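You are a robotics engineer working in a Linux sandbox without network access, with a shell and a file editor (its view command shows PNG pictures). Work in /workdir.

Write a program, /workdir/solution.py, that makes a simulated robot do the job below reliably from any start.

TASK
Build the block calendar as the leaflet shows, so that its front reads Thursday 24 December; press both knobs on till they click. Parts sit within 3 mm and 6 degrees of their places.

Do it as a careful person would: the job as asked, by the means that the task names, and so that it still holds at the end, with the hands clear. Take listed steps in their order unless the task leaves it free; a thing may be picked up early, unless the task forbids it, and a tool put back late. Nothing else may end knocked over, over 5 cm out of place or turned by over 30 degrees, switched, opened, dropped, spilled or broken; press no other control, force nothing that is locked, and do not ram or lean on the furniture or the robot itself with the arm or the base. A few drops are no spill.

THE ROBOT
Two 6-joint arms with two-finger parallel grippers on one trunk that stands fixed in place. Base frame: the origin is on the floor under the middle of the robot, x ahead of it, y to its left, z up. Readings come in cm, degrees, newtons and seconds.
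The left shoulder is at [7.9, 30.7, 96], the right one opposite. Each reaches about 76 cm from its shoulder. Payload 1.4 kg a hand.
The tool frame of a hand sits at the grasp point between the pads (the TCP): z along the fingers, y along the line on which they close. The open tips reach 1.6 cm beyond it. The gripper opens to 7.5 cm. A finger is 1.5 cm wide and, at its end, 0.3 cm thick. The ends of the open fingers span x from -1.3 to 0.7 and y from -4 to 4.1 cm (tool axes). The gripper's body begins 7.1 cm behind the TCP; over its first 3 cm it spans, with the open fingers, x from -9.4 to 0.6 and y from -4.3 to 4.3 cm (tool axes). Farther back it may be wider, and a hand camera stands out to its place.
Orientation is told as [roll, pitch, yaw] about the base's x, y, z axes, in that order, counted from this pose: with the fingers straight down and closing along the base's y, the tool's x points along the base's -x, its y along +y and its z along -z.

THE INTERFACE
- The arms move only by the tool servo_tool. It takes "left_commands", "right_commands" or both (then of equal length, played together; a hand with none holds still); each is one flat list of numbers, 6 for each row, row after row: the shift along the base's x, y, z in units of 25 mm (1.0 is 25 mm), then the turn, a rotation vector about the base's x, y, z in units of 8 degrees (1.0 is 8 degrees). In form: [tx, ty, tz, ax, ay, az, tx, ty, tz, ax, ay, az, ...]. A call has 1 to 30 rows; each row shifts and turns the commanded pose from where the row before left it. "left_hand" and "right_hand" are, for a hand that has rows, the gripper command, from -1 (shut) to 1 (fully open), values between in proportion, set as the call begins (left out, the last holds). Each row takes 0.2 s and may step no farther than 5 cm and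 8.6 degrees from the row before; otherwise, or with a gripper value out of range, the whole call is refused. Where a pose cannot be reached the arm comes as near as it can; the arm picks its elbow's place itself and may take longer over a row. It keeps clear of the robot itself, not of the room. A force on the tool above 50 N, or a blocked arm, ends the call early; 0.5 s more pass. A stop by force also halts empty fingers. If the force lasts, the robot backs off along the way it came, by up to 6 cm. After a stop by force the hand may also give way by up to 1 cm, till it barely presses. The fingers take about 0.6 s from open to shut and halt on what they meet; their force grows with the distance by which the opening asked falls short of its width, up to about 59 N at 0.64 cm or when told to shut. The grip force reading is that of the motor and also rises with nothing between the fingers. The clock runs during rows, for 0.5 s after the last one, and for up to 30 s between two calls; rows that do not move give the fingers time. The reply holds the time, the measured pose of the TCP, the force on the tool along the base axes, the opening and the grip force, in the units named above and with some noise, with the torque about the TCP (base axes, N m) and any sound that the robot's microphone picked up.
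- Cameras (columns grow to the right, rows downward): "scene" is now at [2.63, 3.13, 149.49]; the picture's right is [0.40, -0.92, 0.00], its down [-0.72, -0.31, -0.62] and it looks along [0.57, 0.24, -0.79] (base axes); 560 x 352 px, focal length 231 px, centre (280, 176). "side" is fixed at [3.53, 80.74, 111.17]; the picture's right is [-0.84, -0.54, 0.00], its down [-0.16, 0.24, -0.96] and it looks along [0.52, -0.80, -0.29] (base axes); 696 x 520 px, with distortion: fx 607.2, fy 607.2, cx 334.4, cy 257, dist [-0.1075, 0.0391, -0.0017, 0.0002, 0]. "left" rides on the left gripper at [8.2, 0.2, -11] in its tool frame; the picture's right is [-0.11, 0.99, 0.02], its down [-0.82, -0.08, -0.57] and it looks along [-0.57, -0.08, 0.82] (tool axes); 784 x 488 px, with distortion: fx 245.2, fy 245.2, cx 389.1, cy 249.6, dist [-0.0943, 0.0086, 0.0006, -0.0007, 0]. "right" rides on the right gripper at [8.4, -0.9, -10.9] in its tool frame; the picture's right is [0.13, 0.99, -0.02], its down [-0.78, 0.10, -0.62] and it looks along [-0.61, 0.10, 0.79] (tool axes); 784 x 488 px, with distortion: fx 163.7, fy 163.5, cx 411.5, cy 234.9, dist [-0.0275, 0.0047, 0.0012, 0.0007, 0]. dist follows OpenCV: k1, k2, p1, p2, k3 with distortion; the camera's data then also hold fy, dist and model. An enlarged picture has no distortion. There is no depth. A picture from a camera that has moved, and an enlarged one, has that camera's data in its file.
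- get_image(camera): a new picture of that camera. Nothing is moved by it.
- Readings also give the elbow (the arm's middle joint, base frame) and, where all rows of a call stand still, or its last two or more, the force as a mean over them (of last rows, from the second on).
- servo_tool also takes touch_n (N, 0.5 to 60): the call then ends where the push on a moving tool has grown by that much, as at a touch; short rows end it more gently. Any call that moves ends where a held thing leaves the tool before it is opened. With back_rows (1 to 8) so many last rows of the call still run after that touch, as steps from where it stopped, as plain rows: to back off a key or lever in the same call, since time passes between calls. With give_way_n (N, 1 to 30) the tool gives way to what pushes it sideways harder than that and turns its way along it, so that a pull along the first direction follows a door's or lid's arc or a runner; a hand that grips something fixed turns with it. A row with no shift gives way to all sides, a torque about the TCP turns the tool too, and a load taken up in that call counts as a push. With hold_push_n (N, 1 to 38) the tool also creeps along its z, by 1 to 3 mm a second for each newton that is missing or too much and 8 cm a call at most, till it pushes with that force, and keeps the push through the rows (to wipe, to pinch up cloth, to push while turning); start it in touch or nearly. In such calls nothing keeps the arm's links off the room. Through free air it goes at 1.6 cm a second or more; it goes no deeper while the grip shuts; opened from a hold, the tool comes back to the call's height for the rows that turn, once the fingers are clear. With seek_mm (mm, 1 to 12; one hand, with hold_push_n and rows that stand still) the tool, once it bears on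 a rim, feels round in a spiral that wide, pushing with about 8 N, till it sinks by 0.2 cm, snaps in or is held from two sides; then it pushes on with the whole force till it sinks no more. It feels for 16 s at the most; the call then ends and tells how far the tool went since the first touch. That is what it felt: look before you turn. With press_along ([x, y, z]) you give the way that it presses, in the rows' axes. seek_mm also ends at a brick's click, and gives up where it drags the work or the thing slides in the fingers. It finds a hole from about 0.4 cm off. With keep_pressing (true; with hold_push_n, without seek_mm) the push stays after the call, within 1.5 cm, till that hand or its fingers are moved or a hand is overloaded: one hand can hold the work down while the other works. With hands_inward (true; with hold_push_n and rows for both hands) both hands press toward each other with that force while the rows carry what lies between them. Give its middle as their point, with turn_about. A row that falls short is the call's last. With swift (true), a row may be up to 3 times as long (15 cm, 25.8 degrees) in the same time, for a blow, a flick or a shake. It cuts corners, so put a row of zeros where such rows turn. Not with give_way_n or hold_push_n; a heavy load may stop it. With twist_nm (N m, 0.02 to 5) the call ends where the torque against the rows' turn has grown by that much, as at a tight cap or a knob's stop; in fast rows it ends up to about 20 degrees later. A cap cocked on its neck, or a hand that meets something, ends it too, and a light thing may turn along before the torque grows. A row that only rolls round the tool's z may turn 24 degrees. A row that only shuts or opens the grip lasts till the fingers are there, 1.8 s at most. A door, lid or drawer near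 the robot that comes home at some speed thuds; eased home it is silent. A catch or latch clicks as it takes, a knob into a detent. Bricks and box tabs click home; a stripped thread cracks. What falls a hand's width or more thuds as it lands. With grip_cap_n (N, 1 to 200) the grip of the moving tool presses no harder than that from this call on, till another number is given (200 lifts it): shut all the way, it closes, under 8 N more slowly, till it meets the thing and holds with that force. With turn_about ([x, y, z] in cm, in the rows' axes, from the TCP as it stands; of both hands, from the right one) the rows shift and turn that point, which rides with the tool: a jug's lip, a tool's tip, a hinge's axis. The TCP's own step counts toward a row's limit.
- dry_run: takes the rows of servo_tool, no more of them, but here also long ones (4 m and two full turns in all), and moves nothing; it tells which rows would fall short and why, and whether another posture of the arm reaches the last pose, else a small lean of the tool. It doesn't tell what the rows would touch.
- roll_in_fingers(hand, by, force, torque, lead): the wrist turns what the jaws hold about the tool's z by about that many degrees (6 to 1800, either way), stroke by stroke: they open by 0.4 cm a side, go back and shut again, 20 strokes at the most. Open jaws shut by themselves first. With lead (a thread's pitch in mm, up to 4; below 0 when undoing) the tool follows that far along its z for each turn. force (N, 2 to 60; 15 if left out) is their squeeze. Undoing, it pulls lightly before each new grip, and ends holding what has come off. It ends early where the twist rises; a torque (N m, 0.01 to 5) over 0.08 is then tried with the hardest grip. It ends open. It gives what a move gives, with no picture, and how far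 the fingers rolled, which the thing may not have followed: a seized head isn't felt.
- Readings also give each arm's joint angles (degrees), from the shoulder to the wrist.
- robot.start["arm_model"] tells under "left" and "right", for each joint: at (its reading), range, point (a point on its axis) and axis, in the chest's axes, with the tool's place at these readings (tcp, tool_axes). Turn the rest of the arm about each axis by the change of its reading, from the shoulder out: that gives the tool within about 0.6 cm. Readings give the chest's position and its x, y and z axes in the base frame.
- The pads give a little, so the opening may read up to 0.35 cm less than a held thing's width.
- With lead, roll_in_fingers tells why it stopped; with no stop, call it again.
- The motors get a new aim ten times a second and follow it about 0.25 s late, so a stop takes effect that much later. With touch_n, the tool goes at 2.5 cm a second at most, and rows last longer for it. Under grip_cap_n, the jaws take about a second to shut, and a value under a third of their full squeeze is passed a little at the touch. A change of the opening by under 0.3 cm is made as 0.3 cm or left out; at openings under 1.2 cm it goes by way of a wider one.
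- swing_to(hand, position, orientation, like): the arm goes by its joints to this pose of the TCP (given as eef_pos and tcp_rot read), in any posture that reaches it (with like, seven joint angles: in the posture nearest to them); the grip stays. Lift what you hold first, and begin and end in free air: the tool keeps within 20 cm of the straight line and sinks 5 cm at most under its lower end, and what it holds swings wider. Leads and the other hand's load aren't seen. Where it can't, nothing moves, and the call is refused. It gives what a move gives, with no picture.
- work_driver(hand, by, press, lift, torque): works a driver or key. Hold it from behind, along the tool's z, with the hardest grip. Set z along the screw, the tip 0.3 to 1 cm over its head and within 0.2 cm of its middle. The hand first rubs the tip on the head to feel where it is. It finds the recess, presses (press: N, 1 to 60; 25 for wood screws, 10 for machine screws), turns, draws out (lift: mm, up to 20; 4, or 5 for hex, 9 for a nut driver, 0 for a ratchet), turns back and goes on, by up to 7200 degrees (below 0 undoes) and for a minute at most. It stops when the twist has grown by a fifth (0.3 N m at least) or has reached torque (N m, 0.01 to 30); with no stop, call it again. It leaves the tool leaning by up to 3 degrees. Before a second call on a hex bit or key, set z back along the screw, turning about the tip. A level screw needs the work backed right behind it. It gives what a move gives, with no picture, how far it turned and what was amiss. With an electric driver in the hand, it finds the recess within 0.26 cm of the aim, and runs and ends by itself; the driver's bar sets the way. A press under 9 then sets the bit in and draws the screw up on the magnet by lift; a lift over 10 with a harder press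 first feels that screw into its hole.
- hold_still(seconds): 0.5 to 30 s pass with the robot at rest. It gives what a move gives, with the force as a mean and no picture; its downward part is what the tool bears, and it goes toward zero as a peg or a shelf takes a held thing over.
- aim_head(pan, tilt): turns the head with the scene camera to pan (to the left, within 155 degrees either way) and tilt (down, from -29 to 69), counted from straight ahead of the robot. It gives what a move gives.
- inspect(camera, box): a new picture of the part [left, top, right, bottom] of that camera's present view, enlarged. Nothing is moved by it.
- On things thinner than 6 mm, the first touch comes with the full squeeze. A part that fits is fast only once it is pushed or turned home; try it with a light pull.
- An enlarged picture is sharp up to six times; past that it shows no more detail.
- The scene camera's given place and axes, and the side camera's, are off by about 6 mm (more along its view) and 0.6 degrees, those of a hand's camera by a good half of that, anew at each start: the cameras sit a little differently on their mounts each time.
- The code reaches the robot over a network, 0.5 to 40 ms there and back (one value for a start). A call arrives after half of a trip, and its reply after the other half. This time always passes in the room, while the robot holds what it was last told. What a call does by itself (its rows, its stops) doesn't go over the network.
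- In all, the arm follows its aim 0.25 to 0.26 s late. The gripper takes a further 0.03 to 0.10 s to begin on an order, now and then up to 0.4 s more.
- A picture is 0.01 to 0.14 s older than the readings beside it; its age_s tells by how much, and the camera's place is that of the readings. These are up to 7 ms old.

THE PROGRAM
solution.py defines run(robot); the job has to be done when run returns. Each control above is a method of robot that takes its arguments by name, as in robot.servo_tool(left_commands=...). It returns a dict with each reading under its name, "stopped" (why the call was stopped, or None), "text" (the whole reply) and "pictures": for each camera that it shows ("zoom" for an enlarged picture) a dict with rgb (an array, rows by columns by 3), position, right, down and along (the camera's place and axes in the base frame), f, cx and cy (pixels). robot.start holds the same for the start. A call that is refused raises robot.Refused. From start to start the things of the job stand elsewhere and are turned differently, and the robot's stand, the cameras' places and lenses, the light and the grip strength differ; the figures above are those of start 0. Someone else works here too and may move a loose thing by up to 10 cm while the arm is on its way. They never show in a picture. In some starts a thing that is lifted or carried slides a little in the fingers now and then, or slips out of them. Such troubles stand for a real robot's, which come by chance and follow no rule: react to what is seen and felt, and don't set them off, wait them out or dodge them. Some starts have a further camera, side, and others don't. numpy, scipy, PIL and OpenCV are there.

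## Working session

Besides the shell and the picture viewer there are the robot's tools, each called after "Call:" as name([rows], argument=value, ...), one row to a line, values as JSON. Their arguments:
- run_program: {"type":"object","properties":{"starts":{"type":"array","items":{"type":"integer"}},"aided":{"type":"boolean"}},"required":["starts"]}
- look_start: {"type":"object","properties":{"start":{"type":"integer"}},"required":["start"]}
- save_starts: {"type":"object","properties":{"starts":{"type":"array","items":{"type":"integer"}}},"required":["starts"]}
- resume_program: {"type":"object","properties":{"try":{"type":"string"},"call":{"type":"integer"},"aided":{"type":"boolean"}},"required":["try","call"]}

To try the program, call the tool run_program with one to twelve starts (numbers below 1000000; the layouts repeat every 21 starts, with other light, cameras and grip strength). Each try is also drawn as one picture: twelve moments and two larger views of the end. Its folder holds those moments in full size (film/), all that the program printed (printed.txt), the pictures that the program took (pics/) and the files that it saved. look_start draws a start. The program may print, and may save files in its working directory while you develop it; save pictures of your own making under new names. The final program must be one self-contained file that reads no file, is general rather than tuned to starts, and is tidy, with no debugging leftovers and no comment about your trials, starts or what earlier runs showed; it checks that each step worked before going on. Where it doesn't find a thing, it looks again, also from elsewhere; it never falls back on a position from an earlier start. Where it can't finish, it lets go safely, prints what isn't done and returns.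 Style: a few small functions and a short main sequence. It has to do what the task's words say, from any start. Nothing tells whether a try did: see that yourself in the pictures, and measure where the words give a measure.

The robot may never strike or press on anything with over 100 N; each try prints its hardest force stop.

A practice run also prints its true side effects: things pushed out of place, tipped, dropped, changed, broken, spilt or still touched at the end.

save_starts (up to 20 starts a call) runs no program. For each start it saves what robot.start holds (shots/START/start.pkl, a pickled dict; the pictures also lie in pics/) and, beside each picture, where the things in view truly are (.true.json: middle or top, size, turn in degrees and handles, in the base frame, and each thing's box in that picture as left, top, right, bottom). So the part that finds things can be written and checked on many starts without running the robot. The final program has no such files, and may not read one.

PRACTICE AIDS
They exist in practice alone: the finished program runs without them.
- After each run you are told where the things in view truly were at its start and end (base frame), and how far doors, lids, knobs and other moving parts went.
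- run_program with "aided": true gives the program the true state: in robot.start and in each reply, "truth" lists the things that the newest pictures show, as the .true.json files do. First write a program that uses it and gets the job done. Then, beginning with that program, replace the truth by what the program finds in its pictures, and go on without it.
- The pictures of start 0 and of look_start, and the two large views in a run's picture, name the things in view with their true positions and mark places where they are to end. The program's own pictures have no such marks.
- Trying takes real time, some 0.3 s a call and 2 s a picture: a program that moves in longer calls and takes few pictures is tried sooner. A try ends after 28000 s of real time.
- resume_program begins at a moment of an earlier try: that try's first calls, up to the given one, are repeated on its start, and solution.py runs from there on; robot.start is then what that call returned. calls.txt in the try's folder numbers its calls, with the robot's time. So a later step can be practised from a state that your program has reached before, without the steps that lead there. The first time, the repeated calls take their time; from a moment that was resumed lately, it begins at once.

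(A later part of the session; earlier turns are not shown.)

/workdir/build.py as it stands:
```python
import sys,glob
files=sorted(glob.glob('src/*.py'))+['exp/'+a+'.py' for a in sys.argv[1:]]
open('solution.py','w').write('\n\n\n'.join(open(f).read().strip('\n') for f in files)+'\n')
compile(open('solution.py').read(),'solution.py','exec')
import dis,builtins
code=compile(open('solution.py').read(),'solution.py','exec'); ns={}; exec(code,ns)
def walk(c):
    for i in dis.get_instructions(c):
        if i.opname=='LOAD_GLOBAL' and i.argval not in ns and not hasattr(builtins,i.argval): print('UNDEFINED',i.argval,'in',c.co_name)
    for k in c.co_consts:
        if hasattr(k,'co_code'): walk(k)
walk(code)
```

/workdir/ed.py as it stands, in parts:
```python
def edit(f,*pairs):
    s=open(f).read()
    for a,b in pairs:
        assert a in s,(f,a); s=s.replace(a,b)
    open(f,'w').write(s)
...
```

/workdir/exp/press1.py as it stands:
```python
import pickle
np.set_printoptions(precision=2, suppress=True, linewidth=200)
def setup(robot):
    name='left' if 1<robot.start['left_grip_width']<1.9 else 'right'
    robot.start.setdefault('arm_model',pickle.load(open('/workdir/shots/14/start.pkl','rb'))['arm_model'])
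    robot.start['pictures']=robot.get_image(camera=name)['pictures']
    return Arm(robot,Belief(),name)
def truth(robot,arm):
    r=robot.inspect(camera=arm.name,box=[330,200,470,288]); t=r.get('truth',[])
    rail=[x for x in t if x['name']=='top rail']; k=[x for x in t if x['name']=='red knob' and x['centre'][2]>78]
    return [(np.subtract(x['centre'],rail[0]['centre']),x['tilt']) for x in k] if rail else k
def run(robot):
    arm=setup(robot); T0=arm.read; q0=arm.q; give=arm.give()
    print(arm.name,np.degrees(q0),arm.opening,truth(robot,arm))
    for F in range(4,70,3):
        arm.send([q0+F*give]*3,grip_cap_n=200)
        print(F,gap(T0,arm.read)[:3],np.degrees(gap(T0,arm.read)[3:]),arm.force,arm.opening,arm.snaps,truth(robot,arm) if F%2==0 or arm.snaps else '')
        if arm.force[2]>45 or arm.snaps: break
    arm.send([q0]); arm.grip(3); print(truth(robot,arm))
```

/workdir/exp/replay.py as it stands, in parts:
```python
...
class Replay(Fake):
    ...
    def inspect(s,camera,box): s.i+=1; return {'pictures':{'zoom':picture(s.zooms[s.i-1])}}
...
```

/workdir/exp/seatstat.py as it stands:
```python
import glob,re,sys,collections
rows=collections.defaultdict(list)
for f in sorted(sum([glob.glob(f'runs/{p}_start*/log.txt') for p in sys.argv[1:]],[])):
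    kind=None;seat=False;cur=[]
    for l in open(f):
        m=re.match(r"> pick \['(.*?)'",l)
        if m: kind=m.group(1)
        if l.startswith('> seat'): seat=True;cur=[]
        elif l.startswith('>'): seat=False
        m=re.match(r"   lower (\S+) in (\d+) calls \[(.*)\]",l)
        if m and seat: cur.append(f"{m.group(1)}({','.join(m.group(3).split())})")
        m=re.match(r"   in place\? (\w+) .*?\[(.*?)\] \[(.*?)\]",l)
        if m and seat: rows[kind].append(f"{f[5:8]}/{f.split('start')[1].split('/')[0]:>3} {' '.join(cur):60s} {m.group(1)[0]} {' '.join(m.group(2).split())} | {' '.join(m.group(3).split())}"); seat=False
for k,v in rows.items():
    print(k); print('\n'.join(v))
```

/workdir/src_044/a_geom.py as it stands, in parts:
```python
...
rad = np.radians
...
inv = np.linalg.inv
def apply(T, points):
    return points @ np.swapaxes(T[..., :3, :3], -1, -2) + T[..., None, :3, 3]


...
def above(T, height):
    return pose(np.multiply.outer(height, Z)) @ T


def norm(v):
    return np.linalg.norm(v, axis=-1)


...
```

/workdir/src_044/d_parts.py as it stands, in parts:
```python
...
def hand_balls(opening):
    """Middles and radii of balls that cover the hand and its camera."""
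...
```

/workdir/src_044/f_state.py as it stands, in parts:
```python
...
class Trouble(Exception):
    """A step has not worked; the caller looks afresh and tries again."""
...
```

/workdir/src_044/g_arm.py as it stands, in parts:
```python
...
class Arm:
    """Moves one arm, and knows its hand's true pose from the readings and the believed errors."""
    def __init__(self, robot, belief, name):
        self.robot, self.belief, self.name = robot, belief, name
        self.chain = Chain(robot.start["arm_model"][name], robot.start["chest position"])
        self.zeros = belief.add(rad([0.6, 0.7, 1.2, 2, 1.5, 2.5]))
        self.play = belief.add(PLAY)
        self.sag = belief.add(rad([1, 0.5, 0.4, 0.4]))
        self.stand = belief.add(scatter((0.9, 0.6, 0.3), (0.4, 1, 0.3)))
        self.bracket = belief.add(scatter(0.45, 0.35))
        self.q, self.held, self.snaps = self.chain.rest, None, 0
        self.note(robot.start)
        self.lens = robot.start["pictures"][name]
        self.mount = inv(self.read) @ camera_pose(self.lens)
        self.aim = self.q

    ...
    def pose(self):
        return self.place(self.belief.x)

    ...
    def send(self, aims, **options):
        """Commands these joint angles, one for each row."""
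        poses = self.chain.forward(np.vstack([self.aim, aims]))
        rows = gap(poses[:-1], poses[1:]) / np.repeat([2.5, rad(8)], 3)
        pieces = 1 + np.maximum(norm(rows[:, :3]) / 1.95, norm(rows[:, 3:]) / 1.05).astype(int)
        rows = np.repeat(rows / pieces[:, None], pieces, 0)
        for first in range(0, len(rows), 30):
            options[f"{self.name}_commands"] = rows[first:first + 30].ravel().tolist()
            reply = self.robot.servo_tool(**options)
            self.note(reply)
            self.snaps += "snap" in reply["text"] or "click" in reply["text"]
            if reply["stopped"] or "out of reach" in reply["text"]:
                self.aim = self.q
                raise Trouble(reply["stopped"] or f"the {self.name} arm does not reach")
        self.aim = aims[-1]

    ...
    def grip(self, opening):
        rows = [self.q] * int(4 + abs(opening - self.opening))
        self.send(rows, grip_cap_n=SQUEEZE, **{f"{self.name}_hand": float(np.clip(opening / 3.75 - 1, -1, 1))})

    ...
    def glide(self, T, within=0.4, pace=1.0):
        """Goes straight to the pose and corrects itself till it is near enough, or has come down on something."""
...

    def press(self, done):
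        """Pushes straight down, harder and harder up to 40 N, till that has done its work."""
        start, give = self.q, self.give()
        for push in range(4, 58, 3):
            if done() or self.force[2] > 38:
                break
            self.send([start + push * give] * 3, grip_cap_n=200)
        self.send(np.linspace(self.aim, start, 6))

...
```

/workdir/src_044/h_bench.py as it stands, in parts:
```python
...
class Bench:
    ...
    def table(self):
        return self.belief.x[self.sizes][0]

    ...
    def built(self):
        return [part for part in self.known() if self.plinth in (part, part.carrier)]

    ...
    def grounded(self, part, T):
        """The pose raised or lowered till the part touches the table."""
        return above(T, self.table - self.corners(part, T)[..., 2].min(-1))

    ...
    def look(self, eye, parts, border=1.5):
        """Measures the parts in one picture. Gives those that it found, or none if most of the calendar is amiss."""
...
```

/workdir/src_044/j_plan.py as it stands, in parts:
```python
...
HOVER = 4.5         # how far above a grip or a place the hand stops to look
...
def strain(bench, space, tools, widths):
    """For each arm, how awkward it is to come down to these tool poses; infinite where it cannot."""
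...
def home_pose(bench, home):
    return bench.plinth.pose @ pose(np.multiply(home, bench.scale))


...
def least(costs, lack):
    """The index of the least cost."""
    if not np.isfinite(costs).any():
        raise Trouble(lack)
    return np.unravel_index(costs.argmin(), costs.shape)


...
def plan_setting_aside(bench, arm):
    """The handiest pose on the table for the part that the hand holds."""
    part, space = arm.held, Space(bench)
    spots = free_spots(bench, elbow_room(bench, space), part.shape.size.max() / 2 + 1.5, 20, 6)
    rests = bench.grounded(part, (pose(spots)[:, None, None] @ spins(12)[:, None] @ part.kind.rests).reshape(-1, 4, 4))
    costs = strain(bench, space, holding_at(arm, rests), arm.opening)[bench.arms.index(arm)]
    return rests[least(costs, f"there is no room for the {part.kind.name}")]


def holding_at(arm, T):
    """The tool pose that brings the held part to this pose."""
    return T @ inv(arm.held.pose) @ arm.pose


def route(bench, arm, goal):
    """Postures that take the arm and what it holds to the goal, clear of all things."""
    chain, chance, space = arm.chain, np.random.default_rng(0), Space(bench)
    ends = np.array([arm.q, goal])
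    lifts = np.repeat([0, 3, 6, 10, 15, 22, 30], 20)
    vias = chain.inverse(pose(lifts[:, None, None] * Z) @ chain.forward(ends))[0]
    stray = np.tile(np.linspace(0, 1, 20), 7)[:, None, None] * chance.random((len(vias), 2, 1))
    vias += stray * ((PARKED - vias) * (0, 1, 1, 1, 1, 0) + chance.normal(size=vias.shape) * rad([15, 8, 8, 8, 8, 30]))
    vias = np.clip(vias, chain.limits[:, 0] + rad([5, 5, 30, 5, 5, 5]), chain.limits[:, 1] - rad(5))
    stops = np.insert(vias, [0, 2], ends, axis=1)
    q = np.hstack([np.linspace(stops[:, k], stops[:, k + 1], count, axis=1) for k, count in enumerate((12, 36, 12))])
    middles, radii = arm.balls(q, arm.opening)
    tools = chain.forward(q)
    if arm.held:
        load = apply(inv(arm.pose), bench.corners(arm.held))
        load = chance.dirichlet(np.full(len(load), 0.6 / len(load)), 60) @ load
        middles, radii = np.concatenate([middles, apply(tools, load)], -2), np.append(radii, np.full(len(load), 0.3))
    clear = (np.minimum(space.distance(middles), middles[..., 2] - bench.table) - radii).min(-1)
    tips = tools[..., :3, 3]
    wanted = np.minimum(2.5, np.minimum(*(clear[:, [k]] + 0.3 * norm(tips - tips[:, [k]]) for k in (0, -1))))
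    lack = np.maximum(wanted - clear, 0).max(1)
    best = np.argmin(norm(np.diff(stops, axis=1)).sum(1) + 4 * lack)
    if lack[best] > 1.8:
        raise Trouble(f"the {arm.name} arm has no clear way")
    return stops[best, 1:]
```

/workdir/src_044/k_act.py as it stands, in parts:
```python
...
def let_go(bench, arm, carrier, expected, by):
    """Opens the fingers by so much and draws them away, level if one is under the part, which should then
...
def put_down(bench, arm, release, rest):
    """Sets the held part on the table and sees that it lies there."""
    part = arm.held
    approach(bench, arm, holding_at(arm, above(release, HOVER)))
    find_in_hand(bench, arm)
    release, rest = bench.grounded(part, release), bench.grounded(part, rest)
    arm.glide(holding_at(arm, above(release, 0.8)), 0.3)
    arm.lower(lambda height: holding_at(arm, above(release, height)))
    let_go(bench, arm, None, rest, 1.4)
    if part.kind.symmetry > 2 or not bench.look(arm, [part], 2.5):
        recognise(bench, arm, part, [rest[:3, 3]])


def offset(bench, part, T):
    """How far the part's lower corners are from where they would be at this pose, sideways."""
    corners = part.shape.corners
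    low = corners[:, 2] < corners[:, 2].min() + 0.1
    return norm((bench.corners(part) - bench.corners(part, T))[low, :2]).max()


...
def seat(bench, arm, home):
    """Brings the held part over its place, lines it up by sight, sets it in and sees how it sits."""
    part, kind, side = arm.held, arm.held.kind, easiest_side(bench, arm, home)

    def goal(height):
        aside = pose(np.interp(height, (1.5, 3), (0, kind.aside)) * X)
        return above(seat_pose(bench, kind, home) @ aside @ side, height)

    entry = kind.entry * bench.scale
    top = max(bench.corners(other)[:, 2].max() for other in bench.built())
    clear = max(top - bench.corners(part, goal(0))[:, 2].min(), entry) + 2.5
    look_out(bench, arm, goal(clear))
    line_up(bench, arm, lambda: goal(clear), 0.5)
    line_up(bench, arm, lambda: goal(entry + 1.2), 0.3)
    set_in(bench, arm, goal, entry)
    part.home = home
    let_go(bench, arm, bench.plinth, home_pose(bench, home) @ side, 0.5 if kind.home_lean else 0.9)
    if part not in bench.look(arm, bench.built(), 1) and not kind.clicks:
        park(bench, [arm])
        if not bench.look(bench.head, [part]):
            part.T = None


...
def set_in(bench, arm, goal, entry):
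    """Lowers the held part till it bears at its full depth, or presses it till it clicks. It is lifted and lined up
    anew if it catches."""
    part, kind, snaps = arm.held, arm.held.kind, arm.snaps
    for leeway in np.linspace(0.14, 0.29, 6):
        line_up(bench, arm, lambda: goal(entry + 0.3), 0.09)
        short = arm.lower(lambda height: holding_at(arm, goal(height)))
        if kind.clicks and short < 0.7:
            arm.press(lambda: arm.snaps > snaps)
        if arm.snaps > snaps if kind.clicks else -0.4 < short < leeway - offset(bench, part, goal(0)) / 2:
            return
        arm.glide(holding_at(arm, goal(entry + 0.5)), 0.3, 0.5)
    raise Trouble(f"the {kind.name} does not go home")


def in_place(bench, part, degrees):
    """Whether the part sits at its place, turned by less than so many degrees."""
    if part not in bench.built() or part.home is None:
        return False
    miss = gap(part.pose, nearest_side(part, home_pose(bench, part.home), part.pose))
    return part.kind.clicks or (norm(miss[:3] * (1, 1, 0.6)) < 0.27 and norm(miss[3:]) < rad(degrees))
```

Call:
resume_program(try="044_start63", call=678, aided=true)

```text
start 63: the program ran to its end; ended at 681 s after 29 calls; force stops 0; side effects: the hand isn't clear of cal post1; picture: runs/045_start63/film.png
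truly, at the start (base frame, cm): calendar plinth middle [59.7, 24.1, 74.9], turned 115.0 degrees; red number cube middle [47.6, 6.3, 75.7], turned -80.0 degrees; green number cube middle [35.1, 33.4, 75.7], turned -30.0 degrees; weekday bar middle [54.5, -1.2, 74.7], turned -104.0 degrees; month bar middle [38.5, 26.1, 74.7], turned -172.0 degrees; side post middle [47.2, 40.4, 77.4], turned 130.0 degrees; side post middle [48.3, 32.1, 77.4], turned -88.0 degrees; top rail middle [69.1, -11.6, 74.4], turned 179.0 degrees; red knob middle [39.1, 16.5, 74.5], turned 24.0 degrees; red knob middle [45.8, 11.9, 74.5], turned -38.0 degrees; post holder middle [50.8, 47.1, 74.7], turned -39.0 degrees; paperback middle [53.5, 59.5, 82.6], turned -92.0 degrees
truly, at the end (base frame, cm): calendar plinth middle [35.8, -4.2, 74.9], turned -150.0 degrees; red number cube middle [38.2, -4.3, 77.8], turned -150.0 degrees; green number cube middle [34.7, -6.3, 77.8], turned -150.0 degrees; weekday bar middle [34.5, -2.1, 75.0], turned -150.0 degrees; month bar middle [38.5, 26.1, 74.7], turned -172.0 degrees; side post middle [32.1, -7.8, 78.5], turned 30.0 degrees; side post middle [40.8, -2.8, 78.5], turned -150.0 degrees; top rail middle [36.4, -5.4, 80.8], turned -150.0 degrees; red knob middle [40.7, -2.8, 82.3], turned -174.0 degrees; red knob middle [45.8, 11.9, 74.5], turned -38.0 degrees
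right [37.97 44.94 73.72 52.9  88.15 -7.06] 1.48 [(array([4.4, 2.5, 1.6]), 1)]
4 [-0.06 -0.02 -0.12] [-0.07  0.07 -0.  ] [-1.94 -1.04  3.37] 1.46 0 [(array([4.3, 2.4, 1.5]), 1)]
7 [-0.11 -0.03 -0.18] [-0.14  0.14  0.1 ] [-2.87 -1.75  5.98] 1.46 0 
10 [-0.14 -0.04 -0.23] [-0.21  0.21  0.1 ] [-0.47 -0.08  9.46] 1.46 0 [(array([4.3, 2.4, 1.5]), 1)]
13 [-0.16 -0.04 -0.28] [-0.28  0.28  0.1 ] [-1.42 -0.82 13.38] 1.46 0 
16 [-0.17 -0.04 -0.33] [-0.28  0.28  0.1 ] [ 1.38  1.65 17.29] 1.46 0 [(array([4.3, 2.4, 1.5]), 1)]
19 [-0.19 -0.02 -0.6 ] [-0.35  0.35  0.1 ] [-0.19  0.07 18.86] 1.46 0 
22 [-0.2  -0.07 -0.97] [-0.57  0.56  0.1 ] [-1.91 -0.35 19.81] 1.46 0 [(array([4.3, 2.4, 1.5]), 1)]
25 [-0.3  -0.07 -1.05] [-0.64  0.78  0.11] [ 0.01  0.43 22.55] 1.46 0 
28 [-0.41 -0.15 -1.2 ] [-0.92  1.06  0.21] [-0.16 -0.26 26.16] 1.46 0 [(array([4.3, 2.4, 1.5]), 1)]
31 [-0.51 -0.23 -1.58] [-1.21  1.48  0.23] [ 1.37  1.69 28.37] 1.46 0 
34 [-0.53 -0.27 -1.67] [-1.35  1.62  0.23] [ 1.55  2.32 31.93] 1.46 0 [(array([4.3, 2.4, 1.5]), 1)]
37 [-0.56 -0.28 -1.72] [-1.28  1.55  0.23] [ 1.25  1.57 34.5 ] 1.46 0 
40 [-0.6  -0.27 -1.79] [-1.35  1.62  0.23] [ 0.15  1.22 36.95] 1.46 0 [(array([4.3, 2.4, 1.5]), 1)]
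43 [-0.63 -0.27 -1.84] [-1.35  1.62  0.33] [ 0.61  1.   39.84] 1.46 0 
46 [-0.66 -0.29 -1.88] [-1.42  1.69  0.33] [-0.25  0.9  43.3 ] 1.46 0 [(array([4.3, 2.5, 1.5]), 1)]
49 [-0.7  -0.28 -1.93] [-1.49  1.76  0.33] [ 0.31  1.32 46.14] 1.46 0 
[(array([4.3, 2.6, 1.5]), 0)]
```

Call:
resume_program(try="044_start66", call=826, aided=true)

```text
start 66: the program ran to its end; ended at 785 s after 29 calls; force stops 0; side effects: the hand isn't clear of cal tens; picture: runs/046_start66/film.png
truly, at the start (base frame, cm): calendar plinth middle [49.6, 18.3, 75.2], turned 126.0 degrees; red number cube middle [67.5, 19.6, 75.9], turned -53.0 degrees; green number cube middle [43.6, 3.9, 75.9], turned 103.0 degrees; weekday bar middle [46.0, -12.8, 74.9], turned 63.0 degrees; month bar middle [39.2, 32.8, 74.9], turned -63.0 degrees; side post middle [51.0, 32.2, 77.7], turned 74.0 degrees; side post middle [46.5, 45.2, 77.7], turned 16.0 degrees; top rail middle [70.7, -12.7, 74.6], turned 131.0 degrees; red knob middle [61.3, 17.1, 74.7], turned 98.0 degrees; red knob middle [60.6, -7.7, 74.7], turned -139.0 degrees; paperback middle [27.4, 52.4, 82.8], turned -34.0 degrees; post holder middle [55.1, 44.0, 74.9], turned -51.0 degrees
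truly, at the end (base frame, cm): calendar plinth middle [33.1, 3.8, 75.2], turned 120.0 degrees; red number cube middle [33.1, 1.3, 78.1], turned 120.0 degrees; green number cube middle [30.9, 4.9, 78.1], turned 120.0 degrees; weekday bar middle [35.4, 5.1, 75.3], turned 120.0 degrees; month bar middle [39.2, 32.8, 74.9], turned -63.0 degrees; side post middle [34.6, -1.3, 78.8], turned -60.0 degrees; side post middle [29.4, 7.6, 78.8], turned -60.0 degrees; top rail middle [31.9, 3.1, 81.2], turned -60.0 degrees; red knob middle [61.3, 17.1, 74.7], turned 98.0 degrees; red knob middle [34.5, -1.3, 82.8], turned -59.0 degrees; paperback middle [27.4, 52.4, 82.8], turned -34.0 degrees
right [43.64 41.17 79.99 55.49 86.06 -0.66] 1.51 [(array([ 2.6, -4.4,  1.6]), 1)]
4 [-0.09  0.02 -0.1 ] [-0.21  0.07 -0.01] [-0.43 -0.58  4.2 ] 1.48 0 [(array([ 2.6, -4.4,  1.6]), 1)]
7 [-0.09  0.   -0.15] [-0.21  0.07 -0.01] [0.41 0.63 6.97] 1.48 0 
10 [-0.05 -0.01 -0.19] [-0.35  0.07  0.19] [-2.18 -1.68 10.2 ] 1.48 0 [(array([ 2.6, -4.4,  1.5]), 1)]
13 [-0.07 -0.01 -0.24] [-0.35  0.07  0.19] [-0.03  0.17 13.93] 1.48 0 
16 [-0.12 -0.03 -0.28] [-0.49  0.08  0.18] [ 0.27 -0.11 16.98] 1.48 0 [(array([ 2.6, -4.4,  1.5]), 1)]
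19 [-0.13 -0.09 -0.65] [-0.63  0.36  0.19] [-0.47 -0.11 18.38] 1.48 0 
22 [-0.16 -0.11 -1.03] [-0.91  0.5   0.28] [ 0.74  1.13 21.55] 1.48 0 [(array([ 2.6, -4.5,  1.5]), 1)]
25 [-0.17 -0.14 -1.08] [-1.05  0.65  0.39] [-1.74 -1.01 23.51] 1.48 0 
28 [-0.28 -0.3  -1.23] [-1.26  0.86  0.29] [ 0.37  0.48 26.67] 1.48 0 [(array([ 2.6, -4.4,  1.5]), 1)]
31 [-0.33 -0.33 -1.35] [-1.48  0.93  0.38] [ 2.22  2.35 29.89] 1.48 0 
34 [-0.41 -0.42 -1.7 ] [-1.76  1.22  0.48] [ 0.64  0.91 30.68] 1.48 0 [(array([ 2.5, -4.4,  1.5]), 1)]
37 [-0.42 -0.45 -1.75] [-1.97  1.43  0.58] [ 0.03 -0.09 33.83] 1.48 0 
40 [-0.43 -0.5  -1.8 ] [-2.04  1.36  0.58] [ 0.72  1.56 38.16] 1.48 0 [(array([ 2.5, -4.5,  1.5]), 0)]
43 [-0.46 -0.49 -1.85] [-2.11  1.43  0.58] [-0.44 -0.11 40.06] 1.48 0 
46 [-0.46 -0.49 -1.88] [-2.11  1.43  0.58] [ 1.75  2.15 43.48] 1.48 0 [(array([ 2.5, -4.5,  1.5]), 0)]
49 [-0.45 -0.54 -1.93] [-2.25  1.43  0.58] [ 0.89  1.59 46.57] 1.48 0 
[(array([ 2.6, -4.4,  1.6]), 0)]
```

```bash
cd /workdir; python3 build.py; python3 exp/seatstat.py 039 043 | awk '/^knob/{p=1} /^month/{p=0} p' | cut -c1-70; python3 exp/seatstat.py 039 043 | awk '/^green/{p=1} /^weekday/{p=0} p'
```

```text
knob
039/ 22 0.02(-0.03,0.04)                                             T
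039/ 22 0.08(0.09,-0.02)                                             T
039/ 29 0.11(-0.03,0.02)                                             T
039/ 29 0.89(0.09,0.17) 0.02(-0.01,-0.06)                            T
039/ 31 0.02(0.03,0.04)                                              T
039/ 31 -0.04(0.03,-0.01)                                            T
039/ 32 0.13(0.13,-0.09)                                             T
039/ 32 0.07(0.,0.05)                                                T
039/ 36 0.02(0.15,0.04)                                              T
039/ 36 0.05(0.14,-0.02)                                             T
039/ 38 0.02(-0.01,-0.07)                                            T
039/ 38 -0.00(-0.03,-0.01)                                           T
039/ 42 0.15(0.07,-0.1)                                              T
039/ 42 0.20(-0.06,0.05)                                             T
039/ 43 -0.01(0.06,0.04)                                             T
039/ 43 0.08(0.02,-0.07)                                             T
039/ 44 0.11(-0.07,0.04)                                             T
039/ 44 0.07(-0.01,-0.05)                                            T
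039/ 45 0.13(0.07,-0.17)                                             T
039/ 45 0.06(0.01,0.1)                                               T
039/ 46 0.08(0.05,0.08)                                              T
039/ 46 0.15(-0.04,0.06)                                             T
039/ 47 0.13(-0.02,-0.02)                                            T
039/ 47 0.09(-0.,-0.13)                                              T
043/ 48 -0.01(-0.01,-0.01)                                           T
043/ 48 0.10(0.03,0.01)                                              T
043/ 49 0.12(-0.01,-0.07)                                            T
043/ 49 0.07(0.06,0.03)                                              T
043/ 50 0.07(0.05,-0.1)                                              T
043/ 50 0.04(0.01,-0.06)                                             T
043/ 51 0.07(0.07,-0.01)                                             T
043/ 51 0.08(0.01,0.05)                                              T
043/ 53 -0.00(0.04,0.05)                                             T
043/ 53 0.11(-0.04,-0.06)                                            T
043/ 54 -0.04(-0.04,0.05)                                            T
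043/ 54 -0.00(-0.07,-0.01)                                           T
043/ 55 0.21(-0.06,0.07)                                             T
043/ 55 -0.01(0.04,0.1)                                              T
043/ 56 0.12(-0.08,-0.01)                                            T
043/ 56 0.13(-0.06,-0.02)                                            T
043/ 57 0.05(-0.09,-0.04)                                            T
043/ 57 0.04(0.,0.)                                                  T
043/ 58 0.13(0.09,-0.1)                                              T
043/ 58 0.11(0.06,-0.16)                                             T
043/ 59 0.10(-0.1,0.02)                                              T
043/ 59 0.03(0.03,-0.06)                                             T
043/ 60 0.01(0.01,0.1)                                               T
043/ 60 0.06(-0.01,0.06)                                             T
green cube
039/ 22 -0.09(-0.05,0.11)                                            T 0.05 0.08 -0.05 | 0.3 -0.7 -0.1
039/ 29 -0.03(0.11,-0.05)                                            T 0.02 0.01 0.05 | 0.3 -0.1 0.2
039/ 31 -0.01(0.1,0.07)                                              T -0.13 0.03 0.11 | 0.3 1.2 0.
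039/ 32 3.93(0.04,-0.02) -0.05(-0.07,0.02)                           T 0.03 -0.02 0.01 | -0.1 0.1 0.1
039/ 36 -0.00(0.05,0.01)                                             T 0.07 0.01 0. | 0.9 -0.3 0.
039/ 38 -0.00(-0.06,-0.04)                                           T -0.09 0.09 0.04 | 0.3 0.4 -0.
039/ 42 0.04(-0.05,0.04)                                             T 0.08 -0.07 -0.05 | 0. 0.1 -0.1
039/ 43 0.02(-0.09,0.09)                                             T -0.05 0.08 -0.02 | 0.3 -0.6 -0.2
039/ 44 0.12(-0.07,-0.1) 0.34(0.05,-0.02) 0.09(0.,0.)                T -0.02 0.03 0.04 | -0.2 0.4 -0.2
039/ 45 -0.03(-0.09,0.09)                                            T -0.06 0.08 -0.04 | 0.2 1.2 0.
039/ 46 3.94(-0.03,-0.04) 0.03(0.14,0.05)                            T -0.12 -0.03 0.24 | 0.5 0. -0.1
039/ 47 -0.02(0.22,0.01)                                             T 0.08 -0.01 0.06 | -0. 0.4 -0.4
043/ 48 0.16(0.16,-0.02) -0.01(0.05,-0.02)                           T 0.01 -0. 0.05 | 0.1 -0.2 -0.5
043/ 49 -0.00(0.09,-0.01)                                            T -0.03 -0.09 0.1 | -0.6 0.8 0.
043/ 50 0.02(0.01,-0.06)                                             T -0.19 -0.02 0.12 | -0.1 0.8 -0.1
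043/ 51 -0.04(0.06,0.08)                                             T -0.09 -0.01 0.1 | -0.2 -0.3 0.1
043/ 53 -0.05(-0.05,-0.04)                                           T -0.03 0.02 0.01 | -0.1 0.3 0.2
043/ 54 0.22(0.24,-0.23) -0.10(-0.04,-0.03)                          T -0. -0. 0.01 | 0.2 0.2 0.
043/ 55 -0.08(0.05,-0.03)                                            T -0. -0.11 0.11 | 0.1 0.6 0.
043/ 56 -0.10(0.04,-0.02)                                            T 0.09 0. -0. | 0.5 -1.1 0.2
043/ 57 -0.11(0.03,0.)                                               T -0.01 -0.01 -0. | -0.8 1.4 -0.7
043/ 58 -0.02(0.01,0.16)                                             T -0.13 0.03 0.04 | 0.1 0.1 -0.1
043/ 59 -0.06(-0.09,-0.09)                                           T -0.03 -0.1 0.03 | 0.3 -0.1 0.
043/ 60 0.01(0.02,0.06)                                              T -0.09 -0.01 0.09 | -0.1 0. 0.1
```

```bash
cd /workdir && cat > /tmp/e3.py <<'EOF'
from ed import *
edit('src/g_arm.py',
("self.q, self.held, self.snaps = self.chain.rest, None, 0","self.q, self.held, self.clicked = self.chain.rest, None, False"),
("""self.snaps += "snap" in""","""self.clicked |= "snap" in"""),
('''    def press(self, done):
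        """Pushes straight down, harder and harder up to 40 N, till that has done its work."""
        start, give = self.q, self.give()
        for push in range(4, 58, 3):
            if done() or self.force[2] > 38:
                break
            self.send([start + push * give] * 3, grip_cap_n=200)
''','''    def press(self):
        """Pushes straight down, harder and harder up to 45 N, till there is a click or the fingers slide."""
        start, give, height = self.q, self.give(), self.read[2, 3]
        for push in range(4, 58, 3):
            if self.clicked or self.force[2] > 41 or push > 10 and height - self.read[2, 3] > 0.25:
                break
            height = self.read[2, 3]
            self.send([start + push * give] * 3, grip_cap_n=200)
'''))
edit('src/j_plan.py',
('''    costs = strain(bench, space, holding_at(arm, rests), arm.opening)[bench.arms.index(arm)]
    return rests[least(costs, f"there is no room for the {part.kind.name}")]
''','''    releases = touchdown(bench, arm, rests)
    costs = strain(bench, space, holding_at(arm, releases), arm.opening)[bench.arms.index(arm)]
    return rests[least(costs + 20 * (releases - rests)[:, 2, 3], f"there is no room for the {part.kind.name}")]
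'''),
('''def route(bench''','''def touchdown(bench, arm, T):
    """This pose of the held part, raised or lowered till the part or a finger is on the table."""
    T = bench.grounded(arm.held, T)
    lowest = apply(holding_at(arm, T), hand_balls(arm.opening)[0])[..., 2].min(-1)
    return above(T, np.maximum(bench.table + 0.15 - lowest, 0))


def route(bench'''))
edit('src/k_act.py',
("release, rest = bench.grounded(part, release), bench.grounded(part, rest)","release, rest = touchdown(bench, arm, release), bench.grounded(part, rest)"),
('''    set_in(bench, arm, goal, entry)
    part.home = home
    let_go(bench, arm, bench.plinth, home_pose(bench, home) @ side, 0.5 if kind.home_lean else 0.9)
''','''    set_in(bench, arm, goal, entry)
    let_go(bench, arm, bench.plinth, home_pose(bench, home) @ side, 0.5 if kind.home_lean else 0.9)
    if kind.clicks and not arm.clicked:
        press_crown(bench, arm, part)
    part.home = home
'''),
('''    """Lowers the held part till it bears at its full depth, or presses it till it clicks. It is lifted and lined up
    anew if it catches."""
    part, kind, snaps = arm.held, arm.held.kind, arm.snaps
''','''    """Lowers the held part to its full depth, where a knob is pressed. It is lifted and lined up anew if it catches."""
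    part, kind, arm.clicked = arm.held, arm.held.kind, False
'''),
('''        if kind.clicks and short < 0.7:
            arm.press(lambda: arm.snaps > snaps)
        if arm.snaps > snaps if kind.clicks else -0.4 < short < leeway - offset(bench, part, goal(0)) / 2:
            return
''','''        if kind.clicks and (arm.clicked or abs(short) < 0.5):
            arm.press()
            return
        if -0.4 < short < leeway - offset(bench, part, goal(0)) / 2:
            return
'''),
('''def in_place(bench''','''def press_crown(bench, arm, part):
    """Presses a knob that is too tight for the pads' hold with the fingertips astride its crown, till it clicks."""
    tips = pose(-arm.pose[:3, 3]) @ arm.pose @ pose((-0.1, 0, -1.6))

    def crown(height):
        return pose(part.pose[:3, 3] + (part.shape.size[2] / 2 * bench.scale + height) * Z) @ tips

    arm.grip(0.6)
    for _ in range(3):
        for height, within in ((1.5, 0.3), (0.5, 0.15), (0.5, 0.09)):
            arm.glide(crown(height), within, 0.6)
            bench.look(arm, bench.built(), 1)
        if arm.lower(crown) > -0.5:
            arm.press()
        arm.glide(above(arm.pose, HOVER), 1)
        if arm.clicked:
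            return
    raise Trouble(f"the {part.kind.name} does not click")


def in_place(bench'''))
EOF
python3 - <<'EOF'
import sys; sys.path.insert(0,'/workdir')
exec(open('/tmp/e3.py').read())
EOF
cat > exp/crown.py <<'EOF'
_press=Arm.press
def press(self):
    DBG['presses']=DBG.get('presses',0)+bool(self.held)
    if self.held and DBG['presses']>1: return
    c=self.robot.calls; _press(self); print('   press','held' if self.held else 'CROWN',c,self.robot.calls,self.clicked)
Arm.press=press
_lower2=Arm.lower
def lower(self,way):
    h=_lower2(self,way)
    r=self.robot.inspect(camera=self.name,box=[200,120,600,368]); t=r.get('truth',[]); pl=[x for x in t if x['name']=='calendar plinth']
    if pl and self.held and h>.15:
        P=inv(pose(pl[0]['centre'],rad(pl[0]['yaw'])*Z)); s=pl[0]['size'][0]/14.04
        print('   TRUE',[(x['name'].split()[0],(apply(P,np.array([x['centre']]))[0]/s).round(2).tolist(),(x['yaw']-pl[0]['yaw']+45)%90-45,x['tilt']) for x in t if x is not pl[0] and 'centre' in x and norm(np.subtract(x['centre'],pl[0]['centre'])[:2])<7])
    return h
Arm.lower=lower
EOF
grep -n snaps src/*.py; python3 build.py dev crown; awk 'length>120' src/*.py
```

```text
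(no output)
```

Call:
run_program(starts=[63,66,20,62,70,61,47,64], aided=true)

```text
start 63: the program ran to its end; ended at 1138 s after 1147 calls; force stops 0; side effects: none; picture: runs/047_start63/film.png
truly, at the start (base frame, cm): calendar plinth middle [59.7, 24.1, 74.9], turned 115.0 degrees; red number cube middle [47.6, 6.3, 75.7], turned -80.0 degrees; green number cube middle [35.1, 33.4, 75.7], turned -30.0 degrees; weekday bar middle [54.5, -1.2, 74.7], turned -104.0 degrees; month bar middle [38.5, 26.1, 74.7], turned -172.0 degrees; side post middle [47.2, 40.4, 77.4], turned 130.0 degrees; side post middle [48.3, 32.1, 77.4], turned -88.0 degrees; top rail middle [69.1, -11.6, 74.4], turned 179.0 degrees; red knob middle [39.1, 16.5, 74.5], turned 24.0 degrees; red knob middle [45.8, 11.9, 74.5], turned -38.0 degrees; post holder middle [50.8, 47.1, 74.7], turned -39.0 degrees; paperback middle [53.5, 59.5, 82.6], turned -92.0 degrees
truly, at the end (base frame, cm): calendar plinth middle [35.8, -4.3, 74.9], turned -149.0 degrees; red number cube middle [38.1, -4.4, 77.8], turned -149.0 degrees; green number cube middle [34.8, -6.4, 77.8], turned -149.0 degrees; weekday bar middle [34.5, -2.2, 75.0], turned -149.0 degrees; month bar middle [36.6, -5.3, 82.2], turned -149.0 degrees; side post middle [32.2, -8.0, 78.5], turned 31.0 degrees; side post middle [40.8, -2.8, 78.5], turned -149.0 degrees; top rail middle [36.5, -5.4, 80.8], turned -149.0 degrees; red knob middle [40.8, -2.8, 82.2], turned 167.0 degrees; red knob middle [32.2, -8.0, 82.2], turned -37.0 degrees
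2x the knob does not click | 1x The calendar reads Thursday 24 December. | 1x real time 1181

start 66: the program ran to its end; ended at 1038 s after 1140 calls; force stops 0; side effects: none; picture: runs/047_start66/film.png
truly, at the start (base frame, cm): calendar plinth middle [49.6, 18.3, 75.2], turned 126.0 degrees; red number cube middle [67.5, 19.6, 75.9], turned -53.0 degrees; green number cube middle [43.6, 3.9, 75.9], turned 103.0 degrees; weekday bar middle [46.0, -12.8, 74.9], turned 63.0 degrees; month bar middle [39.2, 32.8, 74.9], turned -63.0 degrees; side post middle [51.0, 32.2, 77.7], turned 74.0 degrees; side post middle [46.5, 45.2, 77.7], turned 16.0 degrees; top rail middle [70.7, -12.7, 74.6], turned 131.0 degrees; red knob middle [61.3, 17.1, 74.7], turned 98.0 degrees; red knob middle [60.6, -7.7, 74.7], turned -139.0 degrees; paperback middle [27.4, 52.4, 82.8], turned -34.0 degrees; post holder middle [55.1, 44.0, 74.9], turned -51.0 degrees
truly, at the end (base frame, cm): calendar plinth middle [32.8, 3.8, 75.2], turned 120.0 degrees; red number cube middle [32.8, 1.4, 78.1], turned 120.0 degrees; green number cube middle [30.8, 4.8, 78.1], turned 120.0 degrees; weekday bar middle [35.1, 5.1, 75.3], turned 120.0 degrees; month bar middle [31.8, 3.0, 82.6], turned 120.0 degrees; side post middle [34.3, -1.3, 78.8], turned -60.0 degrees; side post middle [29.2, 7.6, 78.8], turned -60.0 degrees; top rail middle [31.7, 3.1, 81.2], turned 120.0 degrees; red knob middle [29.2, 7.6, 82.6], turned 27.0 degrees; red knob middle [34.3, -1.3, 82.6], turned -68.0 degrees; paperback middle [27.4, 52.4, 82.8], turned -34.0 degrees
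2x the right arm does not reach | 1x the knob does not lie as it did | 1x The calendar reads Thursday 24 December. | 1x real time 1087

start 20: the program ran to its end; ended at 1042 s after 1134 calls; force stops 0; side effects: none; picture: runs/047_start20/film.png
truly, at the start (base frame, cm): calendar plinth middle [46.7, 14.5, 74.4], turned -57.0 degrees; red number cube middle [39.6, 0.9, 75.2], turned -31.0 degrees; green number cube middle [21.7, 42.3, 75.2], turned -128.0 degrees; weekday bar middle [33.0, 37.2, 74.1], turned 136.0 degrees; month bar middle [51.1, -6.5, 74.1], turned -55.0 degrees; side post middle [56.8, 15.3, 77.2], turned 48.0 degrees; side post middle [46.6, 28.4, 77.2], turned -55.0 degrees; top rail middle [28.5, 5.4, 73.8], turned 120.0 degrees; red knob middle [35.8, 24.1, 73.9], turned 68.0 degrees; red knob middle [46.6, 0.8, 73.9], turned -175.0 degrees; spray bottle middle [26.4, 63.7, 86.5], turned 176.0 degrees; post holder middle [52.1, 40.5, 74.1], turned -44.0 degrees; paperback middle [52.0, 58.1, 81.9], turned -147.0 degrees
truly, at the end (base frame, cm): calendar plinth middle [31.4, -9.0, 74.4], turned -151.0 degrees; red number cube middle [34.0, -9.2, 77.7], turned -151.0 degrees; green number cube middle [30.1, -11.4, 77.7], turned -151.0 degrees; weekday bar middle [29.9, -6.6, 74.5], turned -151.0 degrees; month bar middle [32.1, -10.3, 82.6], turned -151.0 degrees; side post middle [37.1, -7.5, 78.5], turned 29.0 degrees; side post middle [27.1, -13.1, 78.5], turned 29.0 degrees; top rail middle [32.2, -10.3, 81.1], turned 29.0 degrees; red knob middle [27.1, -13.1, 82.7], turned 44.0 degrees; red knob middle [37.1, -7.5, 82.7], turned 43.0 degrees; spray bottle middle [26.4, 63.7, 86.5], turned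 176.0 degrees
1x the green cube does not go home | 1x the weekday bar does not lie as it did | 1x the knob does not lie as it did | 1x The calendar reads Thursday 24 December. | 1x real time 1061

start 62: the program ran to its end; ended at 915 s after 946 calls; force stops 0; side effects: none; picture: runs/047_start62/film.png
truly, at the start (base frame, cm): calendar plinth middle [46.7, 14.5, 74.4], turned -57.0 degrees; red number cube middle [39.6, 0.9, 75.2], turned -31.0 degrees; green number cube middle [21.7, 42.3, 75.2], turned -128.0 degrees; weekday bar middle [33.0, 37.2, 74.1], turned 136.0 degrees; month bar middle [51.1, -6.5, 74.1], turned -55.0 degrees; side post middle [56.8, 15.3, 77.2], turned 48.0 degrees; side post middle [46.6, 28.3, 77.2], turned -56.0 degrees; top rail middle [28.5, 5.4, 73.8], turned 120.0 degrees; red knob middle [35.8, 24.1, 73.9], turned 68.0 degrees; red knob middle [46.6, 0.8, 73.9], turned -175.0 degrees; post holder middle [52.1, 40.4, 74.1], turned -44.0 degrees; spray bottle middle [26.4, 63.7, 86.5], turned 176.0 degrees; paperback middle [52.0, 58.1, 81.9], turned -147.0 degrees
truly, at the end (base frame, cm): calendar plinth middle [31.8, -16.0, 74.4], turned -105.0 degrees; red number cube middle [33.8, -14.2, 77.7], turned -104.0 degrees; green number cube middle [32.6, -18.7, 77.7], turned -105.0 degrees; weekday bar middle [29.0, -15.2, 74.5], turned -105.0 degrees; month bar middle [33.3, -16.4, 82.6], turned -105.0 degrees; side post middle [31.8, -21.9, 78.5], turned 75.0 degrees; side post middle [34.6, -10.9, 78.5], turned -105.0 degrees; top rail middle [33.3, -16.4, 81.1], turned 75.0 degrees; red knob middle [34.6, -10.9, 82.7], turned 76.0 degrees; red knob middle [31.8, -21.9, 82.7], turned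 12.0 degrees; spray bottle middle [26.4, 63.7, 86.5], turned 176.0 degrees
1x the left arm does not reach | 1x The calendar reads Thursday 24 December. | 1x real time 881

start 70: the program ran to its end; ended at 1017 s after 1047 calls; force stops 0; side effects: none; picture: runs/047_start70/film.png
truly, at the start (base frame, cm): calendar plinth middle [57.7, 18.1, 74.9], turned -106.0 degrees; red number cube middle [49.8, 2.6, 75.6], turned -96.0 degrees; green number cube middle [48.2, 25.4, 75.6], turned -1.0 degrees; weekday bar middle [36.0, 39.9, 74.6], turned -160.0 degrees; month bar middle [38.9, 3.0, 74.6], turned -137.0 degrees; side post middle [46.3, 31.4, 77.3], turned -179.0 degrees; side post middle [42.8, 17.6, 77.3], turned 122.0 degrees; top rail middle [54.5, -10.1, 74.3], turned 161.0 degrees; red knob middle [44.7, -12.1, 74.4], turned 3.0 degrees; red knob middle [58.3, 28.0, 74.4], turned -1.0 degrees; post holder middle [57.9, 44.4, 74.6], turned -96.0 degrees
truly, at the end (base frame, cm): calendar plinth middle [27.2, 0.1, 74.9], turned 91.0 degrees; red number cube middle [26.0, -1.9, 77.7], turned 91.0 degrees; green number cube middle [25.8, 2.2, 77.7], turned 91.0 degrees; weekday bar middle [29.7, 0.2, 75.0], turned 91.0 degrees; month bar middle [25.8, 0.0, 82.1], turned 91.0 degrees; side post middle [26.0, -4.9, 78.4], turned 91.0 degrees; side post middle [25.8, 5.1, 78.4], turned 91.0 degrees; top rail middle [25.8, 0.2, 80.7], turned -89.0 degrees; red knob middle [25.8, 5.1, 82.1], turned -136.0 degrees; red knob middle [26.0, -4.9, 82.1], turned -30.0 degrees
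1x stopped in row 4 (right hand): the held thing left the tool; the comma | 1x The calendar reads Thursday 24 December. | 1x real time 970

start 61: the program ran to its end; ended at 912 s after 892 calls; force stops 0; side effects: none; picture: runs/047_start61/film.png
truly, at the start (base frame, cm): calendar plinth middle [62.1, 2.9, 74.6], turned -167.0 degrees; red number cube middle [51.9, -14.2, 75.4], turned -84.0 degrees; green number cube middle [47.9, 1.7, 75.4], turned 39.0 degrees; weekday bar middle [41.4, -0.6, 74.4], turned -90.0 degrees; month bar middle [61.9, -32.3, 74.4], turned -72.0 degrees; side post middle [54.4, 17.6, 77.1], turned -28.0 degrees; side post middle [43.1, 35.1, 77.1], turned 84.0 degrees; top rail middle [68.0, -11.3, 74.1], turned -72.0 degrees; red knob middle [35.1, -19.1, 74.2], turned -155.0 degrees; red knob middle [42.6, -13.9, 74.2], turned -91.0 degrees; spray bottle middle [42.2, -38.4, 86.9], turned 178.0 degrees; post holder middle [59.1, 25.9, 74.4], turned -47.0 degrees
truly, at the end (base frame, cm): calendar plinth middle [33.0, -0.6, 74.6], turned -90.0 degrees; red number cube middle [34.3, 1.4, 77.5], turned -90.0 degrees; green number cube middle [34.3, -2.6, 77.5], turned -90.0 degrees; weekday bar middle [30.5, -0.7, 74.7], turned -90.0 degrees; month bar middle [34.2, -0.5, 81.9], turned -90.0 degrees; side post middle [34.3, 4.5, 78.2], turned -90.0 degrees; side post middle [34.3, -5.6, 78.2], turned -90.0 degrees; top rail middle [34.3, -0.5, 80.5], turned -90.0 degrees; red knob middle [34.3, 4.5, 82.0], turned -3.0 degrees; red knob middle [34.3, -5.6, 82.0], turned 31.0 degrees
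1x The calendar reads Thursday 24 December. | 1x real time 872

start 47: the program ran to its end; ended at 977 s after 1027 calls; force stops 0; side effects: none; picture: runs/047_start47/film.png
truly, at the start (base frame, cm): calendar plinth middle [50.4, -20.6, 75.5], turned -58.0 degrees; red number cube middle [45.4, -3.2, 76.3], turned -40.0 degrees; green number cube middle [59.6, 15.6, 76.3], turned -61.0 degrees; weekday bar middle [28.8, 15.0, 75.2], turned 83.0 degrees; month bar middle [61.7, -14.5, 75.2], turned -73.0 degrees; side post middle [54.6, 28.4, 78.1], turned 38.0 degrees; side post middle [33.6, 36.0, 78.1], turned 10.0 degrees; top rail middle [70.2, -5.9, 74.9], turned 172.0 degrees; red knob middle [51.9, 23.1, 75.1], turned 21.0 degrees; red knob middle [56.9, 2.5, 75.1], turned -66.0 degrees; post holder middle [40.2, 35.1, 76.8], turned -91.0 degrees; paperback middle [66.9, -41.9, 83.1], turned -102.0 degrees
truly, at the end (base frame, cm): calendar plinth middle [31.1, 0.4, 75.5], turned -31.0 degrees; red number cube middle [29.9, 2.7, 78.5], turned -31.0 degrees; green number cube middle [33.5, 0.4, 78.5], turned -31.0 degrees; weekday bar middle [29.7, -1.9, 75.6], turned -31.0 degrees; month bar middle [31.7, 1.6, 83.1], turned -31.0 degrees; side post middle [36.3, -1.2, 79.3], turned -31.0 degrees; side post middle [27.2, 4.2, 79.3], turned -31.0 degrees; top rail middle [31.7, 1.5, 81.7], turned 149.0 degrees; red knob middle [36.3, -1.2, 83.2], turned 119.0 degrees; red knob middle [27.2, 4.2, 83.2], turned 105.0 degrees
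1x stopped in row 4 (right hand): the held thing left the tool; the comma | 1x The calendar reads Thursday 24 December. | 1x real time 990

start 64: the program ran to its end; ended at 1077 s after 1044 calls; force stops 0; side effects: none; picture: runs/047_start64/film.png
truly, at the start (base frame, cm): 
truly, at the end (base frame, cm): calendar plinth middle [40.7, -18.4, 75.2], turned -75.0 degrees; red number cube middle [41.6, -15.8, 78.5], turned -75.0 degrees; green number cube middle [42.7, -20.3, 78.5], turned -75.0 degrees; weekday bar middle [37.9, -19.1, 75.3], turned -75.0 degrees; month bar middle [42.1, -18.0, 83.6], turned -75.0 degrees; side post middle [43.6, -23.6, 79.3], turned -75.0 degrees; side post middle [40.6, -12.4, 79.3], turned -75.0 degrees; top rail middle [42.1, -17.9, 82.0], turned -75.0 degrees; red knob middle [43.6, -23.6, 83.6], turned -143.0 degrees; red knob middle [40.6, -12.4, 83.6], turned 31.0 degrees
1x The calendar reads Thursday 24 December. | 1x real time 1041
```

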